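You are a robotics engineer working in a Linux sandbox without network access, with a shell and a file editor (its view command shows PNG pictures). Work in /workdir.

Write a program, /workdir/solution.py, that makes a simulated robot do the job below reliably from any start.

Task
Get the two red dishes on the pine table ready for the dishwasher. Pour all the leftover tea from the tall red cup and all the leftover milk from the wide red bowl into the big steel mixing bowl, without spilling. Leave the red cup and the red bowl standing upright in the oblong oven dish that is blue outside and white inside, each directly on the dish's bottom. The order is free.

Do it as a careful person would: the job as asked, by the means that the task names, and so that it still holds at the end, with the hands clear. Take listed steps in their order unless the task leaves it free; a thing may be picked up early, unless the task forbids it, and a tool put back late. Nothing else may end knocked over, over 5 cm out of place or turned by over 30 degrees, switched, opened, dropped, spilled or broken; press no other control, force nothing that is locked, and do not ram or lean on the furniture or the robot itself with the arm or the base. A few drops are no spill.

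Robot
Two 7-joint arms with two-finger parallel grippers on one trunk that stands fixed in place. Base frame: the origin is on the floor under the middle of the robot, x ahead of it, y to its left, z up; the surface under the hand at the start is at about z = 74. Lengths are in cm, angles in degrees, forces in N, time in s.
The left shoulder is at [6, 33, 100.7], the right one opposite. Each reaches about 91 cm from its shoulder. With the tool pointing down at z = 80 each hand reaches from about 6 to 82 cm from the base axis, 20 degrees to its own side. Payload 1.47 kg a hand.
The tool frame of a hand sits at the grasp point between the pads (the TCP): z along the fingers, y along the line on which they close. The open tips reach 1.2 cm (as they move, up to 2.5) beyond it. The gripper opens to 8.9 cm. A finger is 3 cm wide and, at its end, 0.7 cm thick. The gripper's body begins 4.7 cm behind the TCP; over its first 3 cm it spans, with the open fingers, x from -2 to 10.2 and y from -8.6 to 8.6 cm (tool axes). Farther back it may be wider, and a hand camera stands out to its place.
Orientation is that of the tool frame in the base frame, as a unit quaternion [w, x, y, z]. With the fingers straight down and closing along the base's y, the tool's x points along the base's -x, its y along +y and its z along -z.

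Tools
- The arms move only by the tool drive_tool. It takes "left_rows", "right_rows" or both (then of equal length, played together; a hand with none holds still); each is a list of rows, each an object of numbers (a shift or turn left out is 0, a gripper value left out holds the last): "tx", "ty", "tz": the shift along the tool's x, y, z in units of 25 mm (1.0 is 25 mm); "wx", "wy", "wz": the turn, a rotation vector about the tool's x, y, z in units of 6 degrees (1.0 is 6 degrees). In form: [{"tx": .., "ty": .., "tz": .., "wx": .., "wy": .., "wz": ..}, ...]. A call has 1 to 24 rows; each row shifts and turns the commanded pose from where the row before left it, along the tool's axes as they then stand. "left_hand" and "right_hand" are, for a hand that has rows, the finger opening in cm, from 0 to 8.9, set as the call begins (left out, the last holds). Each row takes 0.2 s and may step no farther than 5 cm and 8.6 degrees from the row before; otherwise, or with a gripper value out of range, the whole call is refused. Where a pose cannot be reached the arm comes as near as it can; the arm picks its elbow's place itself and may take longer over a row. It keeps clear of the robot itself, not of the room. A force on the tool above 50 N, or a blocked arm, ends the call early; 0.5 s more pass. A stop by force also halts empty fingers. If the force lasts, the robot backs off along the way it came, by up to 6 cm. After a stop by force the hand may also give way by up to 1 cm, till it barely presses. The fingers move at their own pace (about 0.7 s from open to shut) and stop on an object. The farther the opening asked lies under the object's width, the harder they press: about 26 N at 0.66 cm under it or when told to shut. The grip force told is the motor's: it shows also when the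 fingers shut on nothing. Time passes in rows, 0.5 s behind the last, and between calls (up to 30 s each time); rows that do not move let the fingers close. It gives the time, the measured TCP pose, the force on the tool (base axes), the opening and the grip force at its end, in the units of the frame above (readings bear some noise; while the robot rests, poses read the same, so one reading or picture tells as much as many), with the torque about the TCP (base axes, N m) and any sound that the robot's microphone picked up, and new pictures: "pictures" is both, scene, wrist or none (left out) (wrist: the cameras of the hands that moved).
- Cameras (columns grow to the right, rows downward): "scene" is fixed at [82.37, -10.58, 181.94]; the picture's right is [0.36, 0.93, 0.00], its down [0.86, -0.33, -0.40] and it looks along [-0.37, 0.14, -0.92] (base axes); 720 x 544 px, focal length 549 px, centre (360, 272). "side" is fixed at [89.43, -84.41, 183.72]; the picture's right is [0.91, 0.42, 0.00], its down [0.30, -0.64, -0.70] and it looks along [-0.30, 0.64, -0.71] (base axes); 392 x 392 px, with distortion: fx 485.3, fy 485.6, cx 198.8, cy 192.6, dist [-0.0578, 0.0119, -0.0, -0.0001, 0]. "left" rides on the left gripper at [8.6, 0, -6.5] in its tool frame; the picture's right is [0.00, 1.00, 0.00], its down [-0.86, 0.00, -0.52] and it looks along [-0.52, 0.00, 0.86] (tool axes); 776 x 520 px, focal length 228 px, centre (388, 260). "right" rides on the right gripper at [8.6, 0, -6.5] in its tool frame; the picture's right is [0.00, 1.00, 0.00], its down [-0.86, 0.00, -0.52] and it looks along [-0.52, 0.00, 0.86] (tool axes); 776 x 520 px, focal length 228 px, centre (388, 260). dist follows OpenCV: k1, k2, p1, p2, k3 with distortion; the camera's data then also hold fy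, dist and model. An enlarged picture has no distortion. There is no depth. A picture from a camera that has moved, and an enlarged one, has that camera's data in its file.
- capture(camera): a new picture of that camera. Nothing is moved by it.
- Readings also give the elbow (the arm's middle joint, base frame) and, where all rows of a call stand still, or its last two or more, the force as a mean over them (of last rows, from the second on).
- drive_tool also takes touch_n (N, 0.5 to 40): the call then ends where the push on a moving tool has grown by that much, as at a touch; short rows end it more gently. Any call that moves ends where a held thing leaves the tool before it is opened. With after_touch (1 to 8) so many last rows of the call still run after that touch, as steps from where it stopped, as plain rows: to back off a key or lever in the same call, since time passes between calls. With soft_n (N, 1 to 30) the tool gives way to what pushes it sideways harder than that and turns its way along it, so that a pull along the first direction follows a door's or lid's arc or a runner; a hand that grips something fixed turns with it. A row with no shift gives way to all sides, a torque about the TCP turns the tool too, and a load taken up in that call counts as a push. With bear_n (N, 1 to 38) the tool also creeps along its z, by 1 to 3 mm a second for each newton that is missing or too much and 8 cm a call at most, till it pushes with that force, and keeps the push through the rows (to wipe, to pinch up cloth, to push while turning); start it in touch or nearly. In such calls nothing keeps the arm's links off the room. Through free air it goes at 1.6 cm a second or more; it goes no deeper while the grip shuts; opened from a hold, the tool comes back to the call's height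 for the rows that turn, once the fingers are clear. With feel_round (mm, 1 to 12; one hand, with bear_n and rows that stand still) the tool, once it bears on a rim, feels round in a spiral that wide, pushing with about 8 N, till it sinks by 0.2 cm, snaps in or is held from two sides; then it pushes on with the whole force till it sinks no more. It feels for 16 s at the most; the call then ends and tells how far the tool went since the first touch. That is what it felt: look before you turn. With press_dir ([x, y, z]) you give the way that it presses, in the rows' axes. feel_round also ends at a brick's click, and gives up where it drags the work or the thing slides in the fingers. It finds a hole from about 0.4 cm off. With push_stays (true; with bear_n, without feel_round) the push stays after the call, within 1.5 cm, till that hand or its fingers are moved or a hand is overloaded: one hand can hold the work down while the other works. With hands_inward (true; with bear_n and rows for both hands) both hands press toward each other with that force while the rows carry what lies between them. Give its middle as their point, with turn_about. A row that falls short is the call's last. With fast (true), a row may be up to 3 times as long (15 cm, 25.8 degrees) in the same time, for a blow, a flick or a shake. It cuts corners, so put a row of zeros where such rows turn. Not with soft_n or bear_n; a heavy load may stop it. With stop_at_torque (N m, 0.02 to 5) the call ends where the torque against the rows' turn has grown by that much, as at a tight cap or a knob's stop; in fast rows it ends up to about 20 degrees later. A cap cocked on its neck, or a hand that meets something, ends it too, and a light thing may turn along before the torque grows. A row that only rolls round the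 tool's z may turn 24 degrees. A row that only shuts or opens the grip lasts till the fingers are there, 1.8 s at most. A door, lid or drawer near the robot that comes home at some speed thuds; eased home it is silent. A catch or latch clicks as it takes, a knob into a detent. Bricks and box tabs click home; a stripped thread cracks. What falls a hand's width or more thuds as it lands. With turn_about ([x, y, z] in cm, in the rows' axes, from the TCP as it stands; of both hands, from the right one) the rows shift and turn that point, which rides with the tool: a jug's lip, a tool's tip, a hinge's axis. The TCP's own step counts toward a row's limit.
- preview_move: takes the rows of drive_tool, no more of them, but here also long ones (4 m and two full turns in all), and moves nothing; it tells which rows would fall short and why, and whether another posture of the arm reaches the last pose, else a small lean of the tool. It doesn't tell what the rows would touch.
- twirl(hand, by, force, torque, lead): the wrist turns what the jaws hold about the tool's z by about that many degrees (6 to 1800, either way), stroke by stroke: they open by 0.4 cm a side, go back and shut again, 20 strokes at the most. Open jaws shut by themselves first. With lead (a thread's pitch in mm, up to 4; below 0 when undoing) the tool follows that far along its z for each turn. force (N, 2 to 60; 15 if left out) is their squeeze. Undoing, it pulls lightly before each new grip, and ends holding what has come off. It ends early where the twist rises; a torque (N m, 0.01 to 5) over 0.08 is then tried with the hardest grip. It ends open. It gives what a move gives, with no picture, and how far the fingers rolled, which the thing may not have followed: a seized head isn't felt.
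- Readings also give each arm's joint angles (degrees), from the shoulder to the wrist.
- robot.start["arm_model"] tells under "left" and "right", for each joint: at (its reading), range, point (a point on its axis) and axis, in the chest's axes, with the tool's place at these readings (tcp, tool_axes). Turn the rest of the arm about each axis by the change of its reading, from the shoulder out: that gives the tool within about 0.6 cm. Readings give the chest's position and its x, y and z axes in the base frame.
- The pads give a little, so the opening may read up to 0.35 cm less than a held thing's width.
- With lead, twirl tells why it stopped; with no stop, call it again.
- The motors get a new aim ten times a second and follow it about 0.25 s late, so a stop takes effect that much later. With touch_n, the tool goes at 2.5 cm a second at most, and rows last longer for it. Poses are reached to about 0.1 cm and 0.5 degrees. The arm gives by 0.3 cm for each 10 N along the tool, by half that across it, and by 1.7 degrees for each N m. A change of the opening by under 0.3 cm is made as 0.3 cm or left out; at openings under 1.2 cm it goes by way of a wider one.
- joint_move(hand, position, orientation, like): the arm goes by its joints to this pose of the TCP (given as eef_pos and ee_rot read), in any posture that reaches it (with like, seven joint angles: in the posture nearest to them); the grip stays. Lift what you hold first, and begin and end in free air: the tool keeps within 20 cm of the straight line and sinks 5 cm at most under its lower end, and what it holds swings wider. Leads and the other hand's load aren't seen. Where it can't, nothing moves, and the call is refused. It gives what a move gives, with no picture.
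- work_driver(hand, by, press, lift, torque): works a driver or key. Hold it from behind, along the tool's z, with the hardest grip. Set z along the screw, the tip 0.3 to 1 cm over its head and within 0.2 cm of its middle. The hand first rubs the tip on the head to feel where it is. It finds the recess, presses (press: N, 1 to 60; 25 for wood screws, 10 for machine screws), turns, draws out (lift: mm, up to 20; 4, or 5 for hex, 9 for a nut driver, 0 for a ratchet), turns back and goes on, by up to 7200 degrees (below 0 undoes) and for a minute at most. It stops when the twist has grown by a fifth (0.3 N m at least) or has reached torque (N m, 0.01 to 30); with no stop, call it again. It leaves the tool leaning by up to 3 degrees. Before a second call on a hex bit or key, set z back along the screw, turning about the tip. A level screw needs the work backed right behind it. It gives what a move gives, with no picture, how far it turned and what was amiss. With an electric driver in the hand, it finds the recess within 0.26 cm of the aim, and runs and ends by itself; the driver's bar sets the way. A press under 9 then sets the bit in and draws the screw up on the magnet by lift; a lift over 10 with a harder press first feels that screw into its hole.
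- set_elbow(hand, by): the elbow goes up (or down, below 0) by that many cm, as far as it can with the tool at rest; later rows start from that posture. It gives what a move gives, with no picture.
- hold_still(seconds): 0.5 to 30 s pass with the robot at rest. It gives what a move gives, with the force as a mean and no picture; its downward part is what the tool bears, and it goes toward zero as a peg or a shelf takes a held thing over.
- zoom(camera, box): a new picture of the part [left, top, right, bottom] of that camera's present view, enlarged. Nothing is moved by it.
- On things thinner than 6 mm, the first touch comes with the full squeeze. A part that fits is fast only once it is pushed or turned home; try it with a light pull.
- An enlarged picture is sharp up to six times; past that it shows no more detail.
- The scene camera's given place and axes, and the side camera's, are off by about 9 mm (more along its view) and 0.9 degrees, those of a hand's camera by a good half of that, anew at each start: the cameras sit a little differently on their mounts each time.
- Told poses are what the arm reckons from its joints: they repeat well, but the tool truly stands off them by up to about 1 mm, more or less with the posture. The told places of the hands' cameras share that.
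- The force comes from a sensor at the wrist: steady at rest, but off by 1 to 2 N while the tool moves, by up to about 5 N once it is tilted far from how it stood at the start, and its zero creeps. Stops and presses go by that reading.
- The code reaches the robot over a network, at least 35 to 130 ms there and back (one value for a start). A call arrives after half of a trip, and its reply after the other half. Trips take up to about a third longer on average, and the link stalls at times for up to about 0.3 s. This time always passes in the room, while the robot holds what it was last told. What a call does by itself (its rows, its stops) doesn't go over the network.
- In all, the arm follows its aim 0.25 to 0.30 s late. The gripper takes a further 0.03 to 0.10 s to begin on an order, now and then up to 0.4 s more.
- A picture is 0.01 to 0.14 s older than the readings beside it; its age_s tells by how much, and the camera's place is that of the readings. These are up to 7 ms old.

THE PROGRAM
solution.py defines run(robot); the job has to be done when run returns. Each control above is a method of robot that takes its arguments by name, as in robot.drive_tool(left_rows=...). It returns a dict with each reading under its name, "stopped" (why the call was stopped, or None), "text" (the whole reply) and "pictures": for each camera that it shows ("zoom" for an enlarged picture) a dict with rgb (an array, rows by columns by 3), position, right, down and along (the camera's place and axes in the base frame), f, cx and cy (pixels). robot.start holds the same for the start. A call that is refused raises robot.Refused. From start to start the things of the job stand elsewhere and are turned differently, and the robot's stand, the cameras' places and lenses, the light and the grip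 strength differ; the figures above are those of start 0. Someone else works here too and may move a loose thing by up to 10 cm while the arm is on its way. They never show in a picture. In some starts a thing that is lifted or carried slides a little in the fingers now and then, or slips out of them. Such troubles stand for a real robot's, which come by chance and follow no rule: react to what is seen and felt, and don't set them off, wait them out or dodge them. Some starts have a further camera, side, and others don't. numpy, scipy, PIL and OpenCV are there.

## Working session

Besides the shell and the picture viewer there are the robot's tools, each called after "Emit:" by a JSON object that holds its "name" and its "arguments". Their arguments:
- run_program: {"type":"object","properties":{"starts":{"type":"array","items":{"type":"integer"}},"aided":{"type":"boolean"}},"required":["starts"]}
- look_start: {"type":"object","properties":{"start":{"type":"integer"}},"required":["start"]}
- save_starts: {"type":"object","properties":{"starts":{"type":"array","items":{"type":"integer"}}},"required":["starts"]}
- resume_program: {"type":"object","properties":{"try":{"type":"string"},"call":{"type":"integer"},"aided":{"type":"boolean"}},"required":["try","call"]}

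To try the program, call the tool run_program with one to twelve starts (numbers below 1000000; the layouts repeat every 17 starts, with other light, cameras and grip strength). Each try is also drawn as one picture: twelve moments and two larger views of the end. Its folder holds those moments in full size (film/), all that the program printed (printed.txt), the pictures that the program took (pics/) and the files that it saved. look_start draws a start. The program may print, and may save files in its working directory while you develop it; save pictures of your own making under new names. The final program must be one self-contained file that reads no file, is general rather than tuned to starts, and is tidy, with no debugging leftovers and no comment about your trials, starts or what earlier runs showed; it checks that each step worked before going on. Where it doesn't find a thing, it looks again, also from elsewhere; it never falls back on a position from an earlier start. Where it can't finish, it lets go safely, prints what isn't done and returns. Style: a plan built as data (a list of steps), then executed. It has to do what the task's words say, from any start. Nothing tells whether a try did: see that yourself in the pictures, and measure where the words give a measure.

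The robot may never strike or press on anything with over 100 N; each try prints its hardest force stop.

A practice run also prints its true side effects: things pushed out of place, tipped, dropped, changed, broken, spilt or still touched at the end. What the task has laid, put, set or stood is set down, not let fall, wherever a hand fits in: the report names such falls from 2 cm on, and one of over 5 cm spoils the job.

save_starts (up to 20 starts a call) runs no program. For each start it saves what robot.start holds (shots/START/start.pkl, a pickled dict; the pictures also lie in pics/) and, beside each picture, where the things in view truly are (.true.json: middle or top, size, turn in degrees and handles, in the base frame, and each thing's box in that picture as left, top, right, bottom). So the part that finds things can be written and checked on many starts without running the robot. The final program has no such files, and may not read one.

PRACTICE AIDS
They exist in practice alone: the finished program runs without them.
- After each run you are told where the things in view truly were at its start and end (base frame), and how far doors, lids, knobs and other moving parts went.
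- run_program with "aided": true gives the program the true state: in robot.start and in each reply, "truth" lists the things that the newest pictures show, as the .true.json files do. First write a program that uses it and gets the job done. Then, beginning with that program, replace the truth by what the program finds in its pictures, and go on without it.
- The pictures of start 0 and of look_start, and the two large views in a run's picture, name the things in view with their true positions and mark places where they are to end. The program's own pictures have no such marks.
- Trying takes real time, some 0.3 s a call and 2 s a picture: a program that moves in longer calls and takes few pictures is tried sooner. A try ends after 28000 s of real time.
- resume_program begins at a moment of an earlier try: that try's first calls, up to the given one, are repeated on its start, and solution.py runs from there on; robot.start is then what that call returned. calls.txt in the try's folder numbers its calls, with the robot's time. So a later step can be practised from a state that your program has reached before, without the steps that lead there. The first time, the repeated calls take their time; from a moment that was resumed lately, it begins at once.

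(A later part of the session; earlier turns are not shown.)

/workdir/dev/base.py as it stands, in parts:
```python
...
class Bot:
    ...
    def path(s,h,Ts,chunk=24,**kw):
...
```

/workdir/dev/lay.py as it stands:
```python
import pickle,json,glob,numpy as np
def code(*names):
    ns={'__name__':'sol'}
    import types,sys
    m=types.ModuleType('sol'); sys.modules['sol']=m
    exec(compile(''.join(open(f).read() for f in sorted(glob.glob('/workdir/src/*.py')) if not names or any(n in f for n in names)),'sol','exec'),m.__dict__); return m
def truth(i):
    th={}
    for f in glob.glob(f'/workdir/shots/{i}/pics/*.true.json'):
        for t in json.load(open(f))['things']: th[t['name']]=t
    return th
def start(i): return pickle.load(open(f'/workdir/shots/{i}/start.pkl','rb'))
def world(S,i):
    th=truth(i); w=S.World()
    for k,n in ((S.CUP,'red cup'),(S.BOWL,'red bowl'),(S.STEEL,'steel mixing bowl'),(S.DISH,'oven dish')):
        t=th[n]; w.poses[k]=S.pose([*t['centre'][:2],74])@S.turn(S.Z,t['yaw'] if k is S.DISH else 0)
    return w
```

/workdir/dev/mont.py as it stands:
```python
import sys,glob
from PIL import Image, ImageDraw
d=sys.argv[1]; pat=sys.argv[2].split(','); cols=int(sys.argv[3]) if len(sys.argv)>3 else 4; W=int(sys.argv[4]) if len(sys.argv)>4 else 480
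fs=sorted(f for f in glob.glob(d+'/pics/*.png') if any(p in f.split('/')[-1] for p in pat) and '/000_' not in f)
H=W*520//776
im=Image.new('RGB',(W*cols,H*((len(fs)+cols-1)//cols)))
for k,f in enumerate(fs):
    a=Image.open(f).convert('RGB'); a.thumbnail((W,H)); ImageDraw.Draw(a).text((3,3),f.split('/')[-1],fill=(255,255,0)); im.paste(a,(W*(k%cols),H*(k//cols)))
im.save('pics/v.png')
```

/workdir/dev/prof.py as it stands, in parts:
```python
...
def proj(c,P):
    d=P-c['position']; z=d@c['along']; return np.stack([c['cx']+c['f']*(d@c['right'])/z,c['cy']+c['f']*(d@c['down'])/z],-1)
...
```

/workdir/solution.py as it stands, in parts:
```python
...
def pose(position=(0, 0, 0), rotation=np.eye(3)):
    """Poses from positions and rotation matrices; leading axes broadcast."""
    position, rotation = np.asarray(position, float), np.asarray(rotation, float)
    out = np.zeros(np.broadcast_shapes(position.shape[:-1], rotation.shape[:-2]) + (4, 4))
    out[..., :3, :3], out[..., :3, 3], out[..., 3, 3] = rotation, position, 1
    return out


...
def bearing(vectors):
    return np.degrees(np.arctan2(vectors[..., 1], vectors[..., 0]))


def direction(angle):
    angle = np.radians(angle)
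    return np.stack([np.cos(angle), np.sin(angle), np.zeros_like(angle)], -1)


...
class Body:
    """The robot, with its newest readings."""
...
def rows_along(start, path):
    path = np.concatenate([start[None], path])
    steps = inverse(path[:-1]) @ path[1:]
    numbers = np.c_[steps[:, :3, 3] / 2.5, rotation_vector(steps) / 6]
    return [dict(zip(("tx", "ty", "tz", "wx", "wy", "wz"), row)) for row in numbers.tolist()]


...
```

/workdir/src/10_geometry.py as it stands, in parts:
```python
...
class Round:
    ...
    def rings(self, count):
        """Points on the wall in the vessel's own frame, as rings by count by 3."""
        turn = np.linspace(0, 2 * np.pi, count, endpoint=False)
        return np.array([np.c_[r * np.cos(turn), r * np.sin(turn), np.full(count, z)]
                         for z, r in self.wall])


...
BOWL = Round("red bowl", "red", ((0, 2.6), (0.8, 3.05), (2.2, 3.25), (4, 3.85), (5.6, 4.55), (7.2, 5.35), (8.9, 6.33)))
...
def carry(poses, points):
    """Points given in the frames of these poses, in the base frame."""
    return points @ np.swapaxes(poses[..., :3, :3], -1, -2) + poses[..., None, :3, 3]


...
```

```bash
cd /workdir; cat > dev/slides.py <<'E'
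import sys,re,numpy as np
for f in sys.argv[1:]:
    prev=None; out=[]
    for l in open(f+'/printed.txt'):
        if l.startswith('PICK'): prev=np.array([0.2,0,4.6,2]) if 'bowl' in l else np.array([0,0,7.3,0]); out.append('\n   '+l[5:20])
        if l.startswith(('MOVED','SLIP','SOUND','Traceback')): out.append('\n   !!'+l[:150].strip())
        m=re.match(r'([\d.]+) .*? ([\d.]+) *\] F .*gap ([\d.]+).*inhand \[(.*?)\] tilt (\d+) vs (\d+)',l)
        if m:
            v=np.r_[np.array(m[4].split(),float),abs(int(m[5])-int(m[6]))]
            if np.linalg.norm(v[:3]-prev[:3])>.3: out.append(f' [t{m[1]} z{float(m[2]):.0f} gap{m[3]} {v[:3]} {m[5]}v{m[6]}]'); prev=v
    print(f,''.join(out))
E
python3 dev/slides.py runs/005_start*; python3 dev/mont.py runs/005_start1 right,scene 6 330
```

```text
runs/005_start1 
   red bowl right  [t54.2 z96 gap0.55 [0.37 0.23 4.49] 6v5]
   red cup right [ [t91.7 z101 gap7.0 [0.04 0.2  3.8 ] 2v0] [t109.7 z96 gap7.04 [ 0.29 -0.01  3.89] 114v115]
   !!MOVED steel mixing bowl [71.9 -5.6 74. ] [ 81.4 -10.9  74. ] 0 [t125.8 z87 gap6.95 [0.03 0.05 4.91] 0v1]
   !!Traceback (most recent call last):
runs/005_start2 
   red bowl right  [t39.7 z97 gap0.58 [ 0.43 -0.27  4.22] 40v42] [t53.8 z96 gap0.43 [ 0.92 -0.44  3.59] 2v6]
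   red cup right [
runs/005_start3 
   red bowl right 
   red cup right [
   !!Traceback (most recent call last):
runs/005_start4 
   red bowl right 
   red cup right [
runs/005_start5 
   red bowl right  [t59.4 z99 gap0.55 [0.41 0.24 4.5 ] 3v0] [t63.6 z99 gap0.55 [0.66 0.27 4.07] 4v0]
   red cup right [ [t94.6 z101 gap6.72 [ 0.07 -0.06  8.01] 1v0] [t119.8 z101 gap6.67 [-0.05 -0.06  8.38] 2v0]
runs/005_start6 
   red bowl right  [t39.4 z98 gap0.48 [0.29 0.04 4.21] 1v0] [t68.3 z99 gap0.45 [ 0.64 -0.05  3.73] 2v0] [t70.7 z84 gap0.4 [1.05 0.04 3.23] 2v0]
   red cup right [
runs/005_start7 
   red bowl right 
   red cup right [
runs/005_start8 
   red bowl right  [t36.5 z98 gap0.48 [ 0.36 -0.01  4.18] 1v0] [t59.2 z99 gap0.44 [ 0.63 -0.01  3.71] 2v0]
   red cup right [ [t129.1 z101 gap6.72 [-0.19  0.01  7.74] 1v0]
```

View /workdir/pics/v.png

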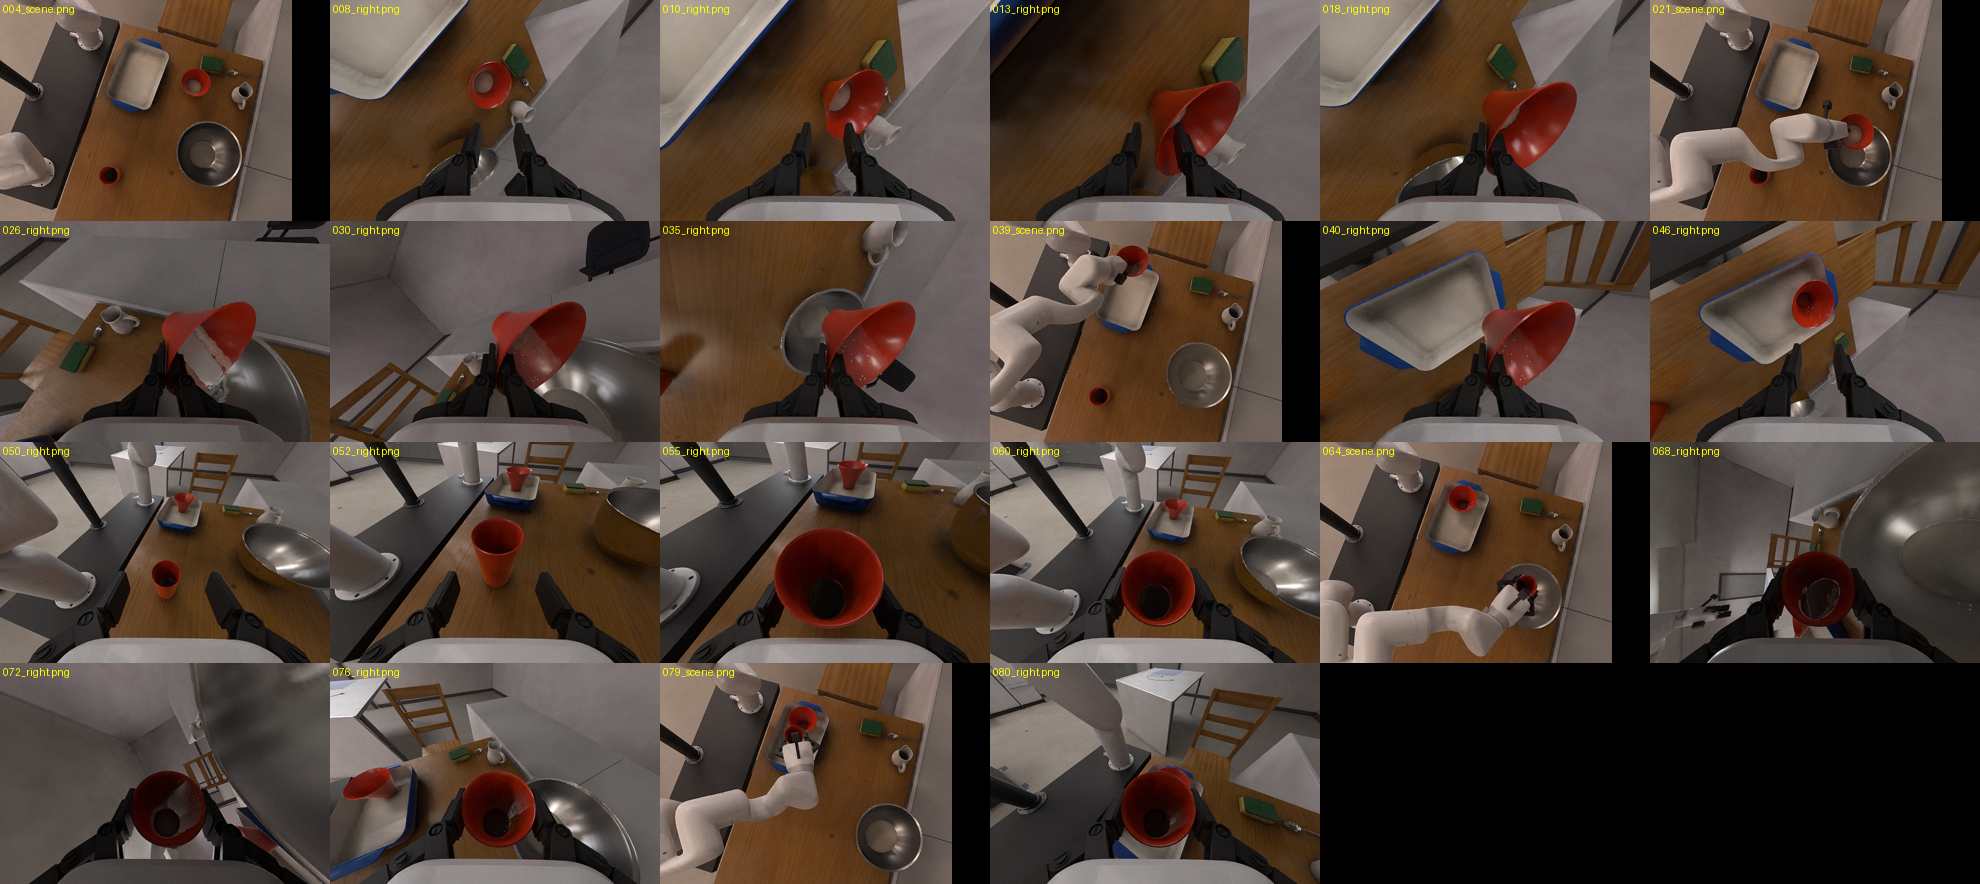

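```bash
cd /workdir; tail -4 runs/005_start3/calls.txt; cat > dev/e3.py <<'E'
def run(robot):
    np.set_printoptions(suppress=True,linewidth=200,precision=1)
    print(robot.start['text'])
    body=Body(robot)
    w,x,y,z=robot.start['right_ee_rot']; T=pose(robot.start['right_eef_pos'],Rotation.from_quat([x,y,z,w]).as_matrix()); print(bearing(T[:3,2]))
    print(robot.preview_move(right_rows=rows_along(T,(pose((-3,3,0))@T)[None]))['text'])
    robot.capture(camera='scene')
E
cat src/10_* src/20_* src/40_* dev/e3.py > solution.py
```

```text
59 126.0 s hold_still
60 126.1 s capture
61 126.3 s preview_move
62 131.1 s drive_tool
```

Emit:
{"name": "resume_program", "arguments": {"try": "runs/005_start3", "call": 62, "aided": true}}

```text
start 3: the program ran to its end; ended at 131 s after 2 calls; force stops 0; side effects: red cup is still touched; picture: runs/006_start3/film.png
truly, at the start (base frame, cm): red cup middle [34.1, -40.5, 81.3], turned 22.0 degrees; steel mixing bowl middle [71.5, -26.6, 80.2], turned -74.0 degrees; oven dish middle [34.5, 7.9, 77.0], turned 161.0 degrees; red bowl middle [63.2, 0.8, 78.5], turned 91.0 degrees
truly, at the end (base frame, cm): red cup middle [31.6, 6.5, 98.4], turned 93.0 degrees; steel mixing bowl middle [71.5, -26.6, 80.2], turned -74.0 degrees; oven dish middle [34.5, 7.9, 77.0], turned 161.0 degrees; red bowl middle [40.8, 5.8, 79.1], turned 79.0 degrees
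time_s: 131.1
left_eef_pos: [23.23, 57.53, 113.7]
left_ee_rot: [-0.002, 0.887, 0.462, -0.001]
left_wrist_force: [0.1, 0.4, 0.0]
left_torque: [-0.07, 0.03, -0.02]
left_finger_gap: 8.88
left_grasp_force: 0.0
left_joint angles: [-55.7, -32.4, 0.7, 118.4, 0.1, 94.0, -0.2]
left_elbow: [-0.29, 23.69, 128.32]
right_eef_pos: [30.9, 6.74, 101.13]
right_ee_rot: [0.091, 0.818, -0.132, 0.552]
right_wrist_force: [-0.1, -0.1, -0.1]
right_torque: [0.08, 0.09, 0.0]
right_finger_gap: 6.92
right_grasp_force: 25.8
right_joint angles: [58.1, 8.3, 29.2, 119.3, -66.6, 90.9, 130.1]
right_elbow: [8.4, -24.2, 128.99]
right hand out of reach, approached as far as the arm can: row 21 (row 21: the arm would meet the other arm; short by 0.4 cm and 0.0 degrees)
right joints allow a turn about the tool's z of: [40.0, -300.0]
chest position: [0.0, -0.01, 100.7]
chest axes: [[1.0, 0.0, 0.0], [0.0, 1.0, 0.0], [0.0, 0.0, 1.0]]
-18.52805261402231
right hand would fall short: row 1 (row 1: the arm would meet the other arm; short by 4.2 cm and 0.0 degrees; no clear posture reaches the last pose from here; it does with the tool turned by [5.0, -2.0, 14.0] degrees about the base axes)
```

Emit:
{"name": "save_starts", "arguments": {"starts": [17,18,19,20,21,22,23,24,25,26,27,28,29,30,31,32,33,34,35,36]}}

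```text
shots/17: start.pkl, pics/000_scene.true.json, pics/000_right.true.json, pics/000_left.true.json, pics/000_side.true.json
shots/18: start.pkl, pics/000_scene.true.json, pics/000_right.true.json, pics/000_left.true.json, pics/000_side.true.json
shots/19: start.pkl, pics/000_scene.true.json, pics/000_right.true.json, pics/000_left.true.json, pics/000_side.true.json
shots/20: start.pkl, pics/000_scene.true.json, pics/000_right.true.json, pics/000_left.true.json, pics/000_side.true.json
shots/21: start.pkl, pics/000_scene.true.json, pics/000_right.true.json, pics/000_left.true.json, pics/000_side.true.json
shots/22: start.pkl, pics/000_scene.true.json, pics/000_right.true.json, pics/000_left.true.json, pics/000_side.true.json
shots/23: start.pkl, pics/000_scene.true.json, pics/000_right.true.json, pics/000_left.true.json, pics/000_side.true.json
shots/24: start.pkl, pics/000_scene.true.json, pics/000_right.true.json, pics/000_left.true.json, pics/000_side.true.json
shots/25: start.pkl, pics/000_scene.true.json, pics/000_right.true.json, pics/000_left.true.json, pics/000_side.true.json
shots/26: start.pkl, pics/000_scene.true.json, pics/000_right.true.json, pics/000_left.true.json, pics/000_side.true.json
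shots/27: start.pkl, pics/000_scene.true.json, pics/000_right.true.json, pics/000_left.true.json, pics/000_side.true.json
shots/28: start.pkl, pics/000_scene.true.json, pics/000_right.true.json, pics/000_left.true.json, pics/000_side.true.json
shots/29: start.pkl, pics/000_scene.true.json, pics/000_right.true.json, pics/000_left.true.json, pics/000_side.true.json
shots/30: start.pkl, pics/000_scene.true.json, pics/000_right.true.json, pics/000_left.true.json, pics/000_side.true.json
shots/31: start.pkl, pics/000_scene.true.json, pics/000_right.true.json, pics/000_left.true.json, pics/000_side.true.json
shots/32: start.pkl, pics/000_scene.true.json, pics/000_right.true.json, pics/000_left.true.json, pics/000_side.true.json
shots/33: start.pkl, pics/000_scene.true.json, pics/000_right.true.json, pics/000_left.true.json, pics/000_side.true.json
shots/34: start.pkl, pics/000_scene.true.json, pics/000_right.true.json, pics/000_left.true.json, pics/000_side.true.json
shots/35: start.pkl, pics/000_scene.true.json, pics/000_right.true.json, pics/000_left.true.json, pics/000_side.true.json
shots/36: start.pkl, pics/000_scene.true.json, pics/000_right.true.json, pics/000_left.true.json, pics/000_side.true.json
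```

```bash
cd /workdir; cat > dev/col.py <<'E'
import sys; sys.path.insert(0,'dev')
from lay import *; from prof import proj
import cv2
np.set_printoptions(suppress=True,linewidth=200,precision=2)
S=code('10_')
rows={}
for i in range(37):
    st=start(i); w=world(S,i)
    if i>=17 and i<22: print(i,list(st['pictures']),st['pictures']['scene']['position'],st['pictures']['scene']['rgb'].shape,st['pictures']['left']['f'],st['pictures']['left']['rgb'].shape,[p[:2,3] for p in w.poses.values()], 'dist' in st['pictures']['scene'])
    for cam in ('scene','left','right'):
        c=st['pictures'][cam]; a=cv2.GaussianBlur(c['rgb'].astype(np.float32),(0,0),1)+2
        if 'dist' in c: print('dist',i,cam)
        def samp(P):
            u=proj(c,P).astype(int); ok=(u>=0).all(1)&(u[:,0]<a.shape[1])&(u[:,1]<a.shape[0]); v=a[u[ok,1],u[ok,0]]
            return np.c_[np.log(v[:,0]/v[:,1]),np.log(v[:,2]/v[:,1]),v[:,0]]
        g=np.array([(x,y,74) for x in range(28,80,2) for y in range(-45,30,2)],float); wood=samp(g); wood=wood[(wood[:,0]>.2)&(wood[:,1]<-.3)]
        wh=samp(S.carry(w.poses[S.DISH],np.array([(x,y,.6) for x in range(-8,8) for y in range(-5,5)],float)))
        cup=samp(S.carry(w.poses[S.CUP],np.array([(0,0,z) for z in np.arange(1,14,.5)])))
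        bowl=samp(S.carry(w.poses[S.BOWL],S.BOWL.rings(40)[-1]*[.8,.8,1]))
        bl=samp(S.carry(w.poses[S.DISH],np.array([(s*16.3,y,5.8) for s in (1,-1) for y in range(-3,4)])))
        rows.setdefault(cam,[]).append(np.r_[np.median(wood,0),np.percentile(wood[:,0],90)-np.median(wood[:,0]),np.median(wh,0),np.median(cup,0),np.median(bowl,0),np.median(bl,0)])
for cam,r in rows.items():
    r=np.array(r); print(cam,'wood(3) spread white(3) cup(3) bowl(3) blue(3)'); print(np.nanpercentile(r,[0,10,50,90,100],axis=0))
    print('wood-white',np.nanpercentile(r[:,:2]-r[:,4:6],[0,10,50,90,100],axis=0).T)
E
python3 dev/col.py 2>&1 | grep -v Warn
```

```text
  return _methods._mean(a, axis=axis, dtype=dtype,
  ret = um.true_divide(
17 ['scene', 'right', 'left', 'side'] [ 97.17  -8.15 213.95] (544, 720, 3) 227.7 (520, 776, 3) [array([ 61.9, -27.2]), array([71.9, 20.6]), array([73. , -4.4]), array([32.4, -2.4])] False
18 ['scene', 'right', 'left', 'side'] [ 68.91  -1.02 190.74] (544, 720, 3) 227.7 (520, 776, 3) [array([ 36.9, -24.9]), array([60.1, 22.9]), array([72. , -5.5]), array([34.2, 20.5])] False
19 ['scene', 'right', 'left', 'side'] [ 76.01 -24.81 184.  ] (544, 720, 3) 227.7 (520, 776, 3) [array([ 49.7, -21.7]), array([62. ,  6.4]), array([ 74., -27.]), array([31.8,  3.7])] False
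20 ['scene', 'right', 'left', 'side'] [ 36.93 -26.49 190.65] (544, 720, 3) 227.7 (520, 776, 3) [array([ 34.1, -40.5]), array([63.2,  0.8]), array([ 71.5, -26.6]), array([34.5,  7.9])] False
21 ['scene', 'right', 'left', 'side'] [ 52.87 -26.68 183.74] (544, 720, 3) 227.7 (520, 776, 3) [array([ 55.3, -42.8]), array([63.5,  3.1]), array([ 70. , -19.7]), array([36.9,  1.1])] False
scene wood(3) spread white(3) cup(3) bowl(3) blue(3)
[[  0.35  -0.77  80.64   0.04   0.03  -0.21 130.1    0.23  -1.31  11.98   0.43  -0.81  67.11  -0.81  -0.29  22.63]
 [  0.37  -0.68  85.73   0.05   0.05  -0.12 135.51   0.43  -0.89  15.26   0.79  -0.71  86.34  -0.59  -0.11  28.96]
 [  0.42  -0.57  94.89   0.07   0.09  -0.08 153.95   0.92  -0.27  32.85   1.25  -0.53 103.03  -0.31   0.51  42.18]
 [  0.47  -0.48 106.09   0.09   0.13  -0.01 175.97   1.37  -0.03  85.32   1.46  -0.43 119.24   0.19   0.65  95.05]
 [  0.51  -0.4  139.78   0.21   0.18   0.02 219.88   2.11   0.09 144.59   1.53  -0.37 135.71   0.27   0.71 190.19]]
wood-white [[ 0.29  0.31  0.33  0.34  0.36]
 [-0.64 -0.58 -0.49 -0.41 -0.39]]
left wood(3) spread white(3) cup(3) bowl(3) blue(3)
[[  0.32  -0.75  71.63   0.05  -0.02  -0.16 126.     1.25  -1.38 102.77   0.76  -0.65  80.83  -0.78   0.21  22.11]
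 [  0.39  -0.72  89.98   0.06   0.04  -0.11 140.6    1.34  -1.21 115.56   1.01  -0.54 110.99  -0.73   0.53  25.55]
 [  0.43  -0.66 100.29   0.11   0.08  -0.07 163.32   1.41  -1.05 135.72   1.2   -0.38 127.62  -0.67   0.65  31.16]
 [  0.47  -0.59 116.23   0.71   0.11  -0.03 178.7    1.46  -0.87 156.87   1.34  -0.28 149.04  -0.38   0.7   42.39]
 [  0.49  -0.5  124.79   0.82   0.14   0.04 213.32   1.48  -0.72 177.03   1.42  -0.18 164.04  -0.13   0.76  64.77]]
wood-white [[ 0.34  0.34  0.35  0.36  0.36]
 [-0.64 -0.62 -0.59 -0.55 -0.54]]
right wood(3) spread white(3) cup(3) bowl(3) blue(3)
[[  0.38  -1.05  71.33   0.04   0.02  -0.32 136.39   0.11  -1.46  15.03   0.5   -0.67  61.42  -0.8    0.25  19.45]
 [  0.4   -0.76  87.29   0.06   0.05  -0.11 143.74   0.39  -1.15  28.02   0.87  -0.59  87.67  -0.75   0.55  24.63]
 [  0.43  -0.67  99.17   0.11   0.09  -0.08 162.53   1.34  -0.98 137.22   1.22  -0.41 115.86  -0.65   0.65  29.46]
 [  0.49  -0.6  116.45   0.57   0.13  -0.02 191.92   1.44  -0.08 165.96   1.37  -0.25 139.31  -0.46   0.7   37.16]
 [  0.5   -0.56 138.13   0.68   0.15   0.01 204.64   1.5   -0.02 181.24   1.4   -0.06 165.68  -0.17   0.74  84.02]]
wood-white [[ 0.34  0.34  0.35  0.36  0.38]
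 [-0.73 -0.64 -0.59 -0.57 -0.54]]
```

```bash
cd /workdir; cat > dev/fing.py <<'E'
import sys; sys.path.insert(0,'dev')
from lay import *
import cv2
from PIL import Image
ims=[]
for i in range(37):
    st=start(i)
    for cam in ('left','right'):
        a=st['pictures'][cam]['rgb'].astype(np.float32)
        ims.append(np.log(cv2.GaussianBlur(a.max(2),(0,0),.7)+8))
ims=np.array(ims)
# align each finger by translation + scale to a running template
def crop(a,s): return a[270:450,200:340] if s==0 else a[270:450,776-340:776-200][:,::-1]
cr=np.array([crop(a,s) for a in ims for s in (0,1)])
ref=np.minimum(cr[0],4.4); 
for it in range(4):
    al=[];sh=[]
    g=lambda a:np.hypot(cv2.Sobel(a,cv2.CV_32F,1,0),cv2.Sobel(a,cv2.CV_32F,0,1))
    for c in cr:
        r=cv2.matchTemplate(np.minimum(c,4.3).astype(np.float32),ref[22:-40,25:-22].astype(np.float32),cv2.TM_CCOEFF_NORMED); _,m,_,(x,y)=cv2.minMaxLoc(r)
        d=(x-25,y-22); sh.append(d); al.append(cv2.warpAffine(np.ascontiguousarray(c),np.float32([[1,0,-d[0]],[0,1,-d[1]]]),c.shape[::-1],borderMode=cv2.BORDER_REPLICATE))
    sh=np.array(sh); m=sh.mean(0); print(m,sh.std(0),np.abs(sh).max(0))
    full=cv2.warpAffine(np.median(al,0).astype(np.float32),np.float32([[1,0,m[0]],[0,1,m[1]]]),c.shape[::-1],borderMode=cv2.BORDER_REPLICATE); ref=np.minimum(full,4.3)
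v=np.clip((full-3.2)/1.6,0,1)*255; v=cv2.cvtColor(cv2.resize(v,None,fx=5,fy=5,interpolation=cv2.INTER_CUBIC).clip(0,255).astype(np.uint8),cv2.COLOR_GRAY2RGB)
for k in range(0,180,10):
    v[k*5,::5]=(0,255,0); cv2.putText(v,str(270+k),(0,k*5),0,.4,(255,255,0))
    if k<140: v[::5,k*5]=(0,255,0); cv2.putText(v,str(200+k),(k*5,10),0,.4,(255,255,0))
Image.fromarray(v).save('pics/v.png')
E
python3 dev/fing.py
```

```text
[-9.21621622  4.89864865] [8.93182931 9.22741206] [25 34]
[-0.08783784 -0.62837838] [9.18277548 8.1026192 ] [25 21]
[ 0.06081081 -0.26351351] [9.24824772 8.09350882] [25 21]
[ 0.10810811 -0.30405405] [9.28391164 8.07955276] [25 21]
```

View /workdir/pics/v.png

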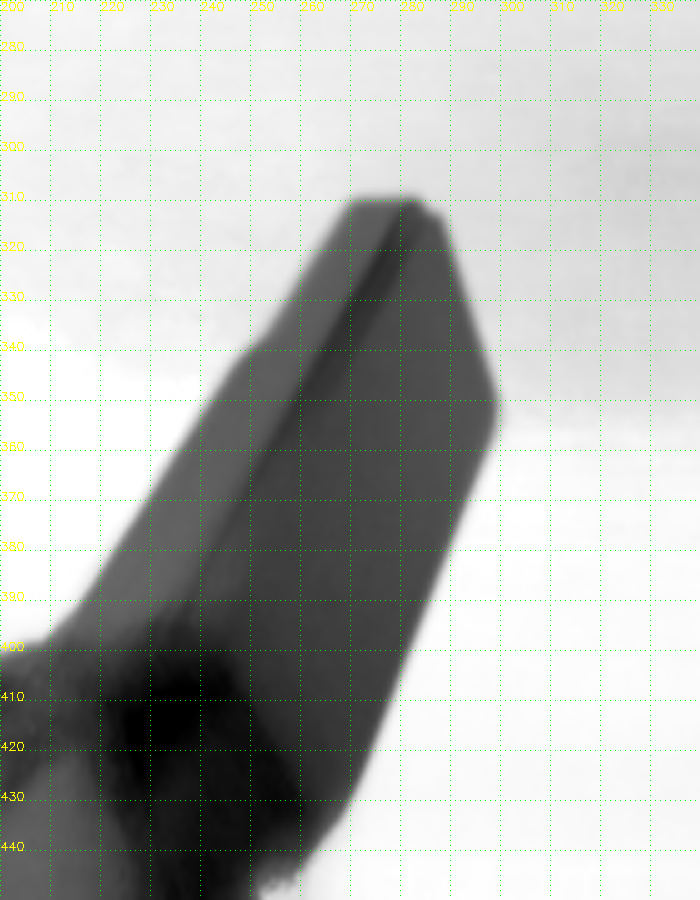

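```bash
cd /workdir; grep -n "capture" runs/005_start4/calls.txt | tr '\n' ';'; cat > dev/e4.py <<'E'
def run(robot):
    np.set_printoptions(suppress=True,linewidth=200,precision=2)
    body=Body(robot); w,x,y,z=robot.start['right_ee_rot']; T=pose(robot.start['right_eef_pos'],Rotation.from_quat([x,y,z,w]).as_matrix())
    d=direction(bearing(T[:3,2])); cur=T
    for k in range(1,9):
        G=pose(d*.2*k)@T; r=robot.drive_tool(right_rows=rows_along(cur,G[None])); cur=G
        t=[t for t in r['truth'] if t['name']=='red cup'][0]; print(k*.2,t['centre'],t['tilt'],end=' | ')
E
cat src/10_* src/20_* src/40_* dev/e4.py > solution.py; sed -n 42,48p runs/005_start4/calls.txt
```

```text
3:3 7.3 s capture;6:6 20.1 s capture;8:8 22.3 s capture;10:10 24.2 s capture;14:14 30.2 s capture;17:17 34.3 s capture;21:21 43.6 s capture;24:24 50.1 s capture;28:28 58.5 s capture;31:31 63.1 s capture;32:32 63.2 s capture;37:37 74.7 s capture;40:40 82.6 s capture;42:42 84.8 s capture;44:44 86.9 s capture;48:48 92.9 s capture;51:51 97.1 s capture;54:54 103.4 s capture;57:57 110.7 s capture;60:60 117.7 s capture;63:63 121.2 s capture;64:64 121.3 s capture;69:69 131.8 s capture;71:71 135.3 s capture;42 84.8 s capture
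43 86.8 s drive_tool
44 86.9 s capture
45 88.4 s drive_tool
46 91.2 s drive_tool
47 92.8 s hold_still
48 92.9 s capture
```

```bash
cd /workdir && ls -la . src dev runs && cat src/10_geometry.py
```

```text
.:
total 64
drwxr-xr-x  8 agent agent  4096 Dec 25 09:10 .
drwxr-xr-x 22 root  root   4096 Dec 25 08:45 ..
drwxr-xr-x  2 agent agent  4096 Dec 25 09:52 dev
drwxr-xr-x  2 agent agent  4096 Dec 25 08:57 pics
drwxr-xr-x 14 agent agent  4096 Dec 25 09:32 runs
drwxr-xr-x 39 agent agent  4096 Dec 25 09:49 shots
-rw-r--r--  1 agent agent 26759 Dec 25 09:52 solution.py
drwxr-xr-x  2 agent agent  4096 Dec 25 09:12 src
drwxr-xr-x  3 agent agent  4096 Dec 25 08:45 start0
-rw-r--r--  1 agent agent   658 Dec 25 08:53 summ.py

dev:
total 76
drwxr-xr-x 2 agent agent 4096 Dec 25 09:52 .
drwxr-xr-x 8 agent agent 4096 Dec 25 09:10 ..
-rw-r--r-- 1 agent agent 1043 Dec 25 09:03 a1.py
-rw-r--r-- 1 agent agent 1549 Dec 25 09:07 a2.py
-rw-r--r-- 1 agent agent 4541 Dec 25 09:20 aided_job.py
-rw-r--r-- 1 agent agent 2569 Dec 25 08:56 base.py
-rw-r--r-- 1 agent agent 1820 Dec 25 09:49 col.py
-rw-r--r-- 1 agent agent 1388 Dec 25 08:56 e1.py
-rw-r--r-- 1 agent agent 1687 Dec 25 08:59 e2.py
-rw-r--r-- 1 agent agent  401 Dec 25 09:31 e3.py
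-rw-r--r-- 1 agent agent  479 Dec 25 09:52 e4.py
-rw-r--r-- 1 agent agent 1627 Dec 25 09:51 fing.py
-rw-r--r-- 1 agent agent  865 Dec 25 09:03 kin.py
-rw-r--r-- 1 agent agent  829 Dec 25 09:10 lay.py
-rw-r--r-- 1 agent agent  576 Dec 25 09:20 mont.py
-rw-r--r-- 1 agent agent 1128 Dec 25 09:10 p1.py
-rw-r--r-- 1 agent agent 1428 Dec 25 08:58 prof.py
-rw-r--r-- 1 agent agent  698 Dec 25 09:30 slides.py

runs:
total 56
drwxr-xr-x 14 agent agent 4096 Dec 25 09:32 .
drwxr-xr-x  8 agent agent 4096 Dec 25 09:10 ..
drwxr-xr-x  4 agent agent 4096 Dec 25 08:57 002_start0
drwxr-xr-x  4 agent agent 4096 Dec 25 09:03 003_start0
drwxr-xr-x  4 agent agent 4096 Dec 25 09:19 004_start0
drwxr-xr-x  4 agent agent 4096 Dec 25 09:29 005_start1
drwxr-xr-x  4 agent agent 4096 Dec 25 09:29 005_start2
drwxr-xr-x  4 agent agent 4096 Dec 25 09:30 005_start3
drwxr-xr-x  4 agent agent 4096 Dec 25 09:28 005_start4
drwxr-xr-x  4 agent agent 4096 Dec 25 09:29 005_start5
drwxr-xr-x  4 agent agent 4096 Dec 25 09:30 005_start6
drwxr-xr-x  4 agent agent 4096 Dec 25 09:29 005_start7
drwxr-xr-x  4 agent agent 4096 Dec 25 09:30 005_start8
drwxr-xr-x  4 agent agent 4096 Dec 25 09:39 006_start3

src:
total 44
drwxr-xr-x 2 agent agent  4096 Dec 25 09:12 .
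drwxr-xr-x 8 agent agent  4096 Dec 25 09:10 ..
-rw-r--r-- 1 agent agent  5245 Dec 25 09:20 10_geometry.py
-rw-r--r-- 1 agent agent 16564 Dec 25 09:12 20_planning.py
-rw-r--r-- 1 agent agent  4471 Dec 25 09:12 40_hands.py
"""Empty the red cup and the red bowl into the steel bowl, then stand both in the oven dish.

Lengths are in cm and angles in degrees. Poses are 4 x 4 matrices in the base frame.
"""
from dataclasses import dataclass, field
from itertools import pairwise, product

import cv2
import numpy as np
from scipy.spatial.transform import Rotation

# ---------------------------------------------------------------- things

TABLE = 74.0
TRAVEL = TABLE + 17.0  # whatever travels stays above this, clear of all that stands on the table
HOVER = TABLE + 26.0   # an empty hand comes and goes at this height


@dataclass(frozen=True)
class Round:
    """A round vessel, given by the (height, radius) pairs of its outer wall."""
    name: str
    colour: str
    wall: tuple

    @property
    def height(self):
        return self.wall[-1][0]

    @property
    def radius(self):
        return self.wall[-1][1]

    def rings(self, count):
        """Points on the wall in the vessel's own frame, as rings by count by 3."""
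        turn = np.linspace(0, 2 * np.pi, count, endpoint=False)
        return np.array([np.c_[r * np.cos(turn), r * np.sin(turn), np.full(count, z)]
                         for z, r in self.wall])


@dataclass(frozen=True)
class Oblong:
    """An oblong dish: half sizes of its rim and flat bottom, and the reach of its handles."""
    name: str
    height: float
    rim: tuple
    corner: float
    bottom: tuple
    floor: float
    handle: tuple


CUP = Round("red cup", "red", ((0, 2.8), (0.6, 3.1), (3, 3.22), (6, 3.32), (9, 3.42), (12, 3.5), (14.6, 3.58)))
BOWL = Round("red bowl", "red", ((0, 2.6), (0.8, 3.05), (2.2, 3.25), (4, 3.85), (5.6, 4.55), (7.2, 5.35), (8.9, 6.33)))
STEEL = Round("steel bowl", "grey", ((0, 6.0), (4, 10.5), (8, 12.0), (12.5, 12.9)))
DISH = Oblong("oven dish", 6.0, (15.0, 11.0), 3.2, (12.3, 8.4), 0.6, (17.5, 6.0))
CLUTTER_HEIGHT = 10.5


@dataclass
class World:
    """Where the things stand, and the (x, y, radius) of whatever else lies on the table."""
    poses: dict = field(default_factory=dict)
    clutter: list = field(default_factory=list)


# ---------------------------------------------------------------- poses

X, Y, Z = np.eye(3)


def pose(position=(0, 0, 0), rotation=np.eye(3)):
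    """Poses from positions and rotation matrices; leading axes broadcast."""
    position, rotation = np.asarray(position, float), np.asarray(rotation, float)
    out = np.zeros(np.broadcast_shapes(position.shape[:-1], rotation.shape[:-2]) + (4, 4))
    out[..., :3, :3], out[..., :3, 3], out[..., 3, 3] = rotation, position, 1
    return out


def turn_by(vector):
    """Poses that turn by rotation vectors."""
    vector = np.asarray(vector, float)
    matrix = Rotation.from_rotvec(vector.reshape(-1, 3), degrees=True).as_matrix()
    return pose(rotation=matrix.reshape(vector.shape[:-1] + (3, 3)))


def turn(axis, angle):
    return turn_by(np.asarray(angle, float)[..., None] * axis)


def rotation_vector(poses):
    vector = Rotation.from_matrix(poses[..., :3, :3].reshape(-1, 3, 3)).as_rotvec(degrees=True)
    return vector.reshape(poses.shape[:-2] + (3,))


def inverse(poses):
    back = np.swapaxes(poses[..., :3, :3], -1, -2)
    return pose(-(back @ poses[..., :3, 3:])[..., 0], back)


def carry(poses, points):
    """Points given in the frames of these poses, in the base frame."""
    return points @ np.swapaxes(poses[..., :3, :3], -1, -2) + poses[..., None, :3, 3]


def length(vectors):
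    return np.sqrt(np.einsum("...i,...i", vectors, vectors))


def bearing(vectors):
    return np.degrees(np.arctan2(vectors[..., 1], vectors[..., 0]))


def direction(angle):
    angle = np.radians(angle)
    return np.stack([np.cos(angle), np.sin(angle), np.zeros_like(angle)], -1)


def aim(position, heading, pitch, roll=0):
    """A tool that points along a heading, pitched down; at roll 0 its camera is on top."""
    return pose(position) @ turn(Z, heading) @ turn(Y, 90 + np.asarray(pitch)) @ turn(Z, 180 + np.asarray(roll))


def at_height(poses, z):
    out = poses.copy()
    out[..., 2, 3] = z
    return out


def lean(poses):
    """How far the z axis of a pose leans from the vertical."""
    return np.degrees(np.arccos(np.clip(poses[..., 2, 2], -1, 1)))


def apart(a, b):
    """The distance and the angle between poses."""
    step = inverse(a) @ b
    return length(step[..., :3, 3]), length(rotation_vector(step))


def between(a, b, shares):
    """Poses on the straight way from a to b, along a new last batch axis."""
    shares = np.asarray(shares)[:, None]
    out = a[..., None, :, :] @ turn_by(rotation_vector(inverse(a) @ b)[..., None, :] * shares)
    out[..., :3, 3] += (b - a)[..., None, :3, 3] * shares
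    return out


def route(stops, step=5.0, swing=12.0, eased=False):
    """The way through these stops in short steps, without the first stop."""
    legs = []
    for a, b in pairwise(np.broadcast_arrays(*stops)):
        distance, angle = apart(a, b)
        steps = max(distance.max() / step, angle.max() / swing, 1e-3) * (np.pi / 2 if eased else 1)
        shares = np.linspace(0, 1, int(np.ceil(steps)) + 1)[1:]
        legs.append(between(a, b, (1 - np.cos(np.pi * shares)) / 2 if eased else shares))
    return np.concatenate(legs, -3)
```

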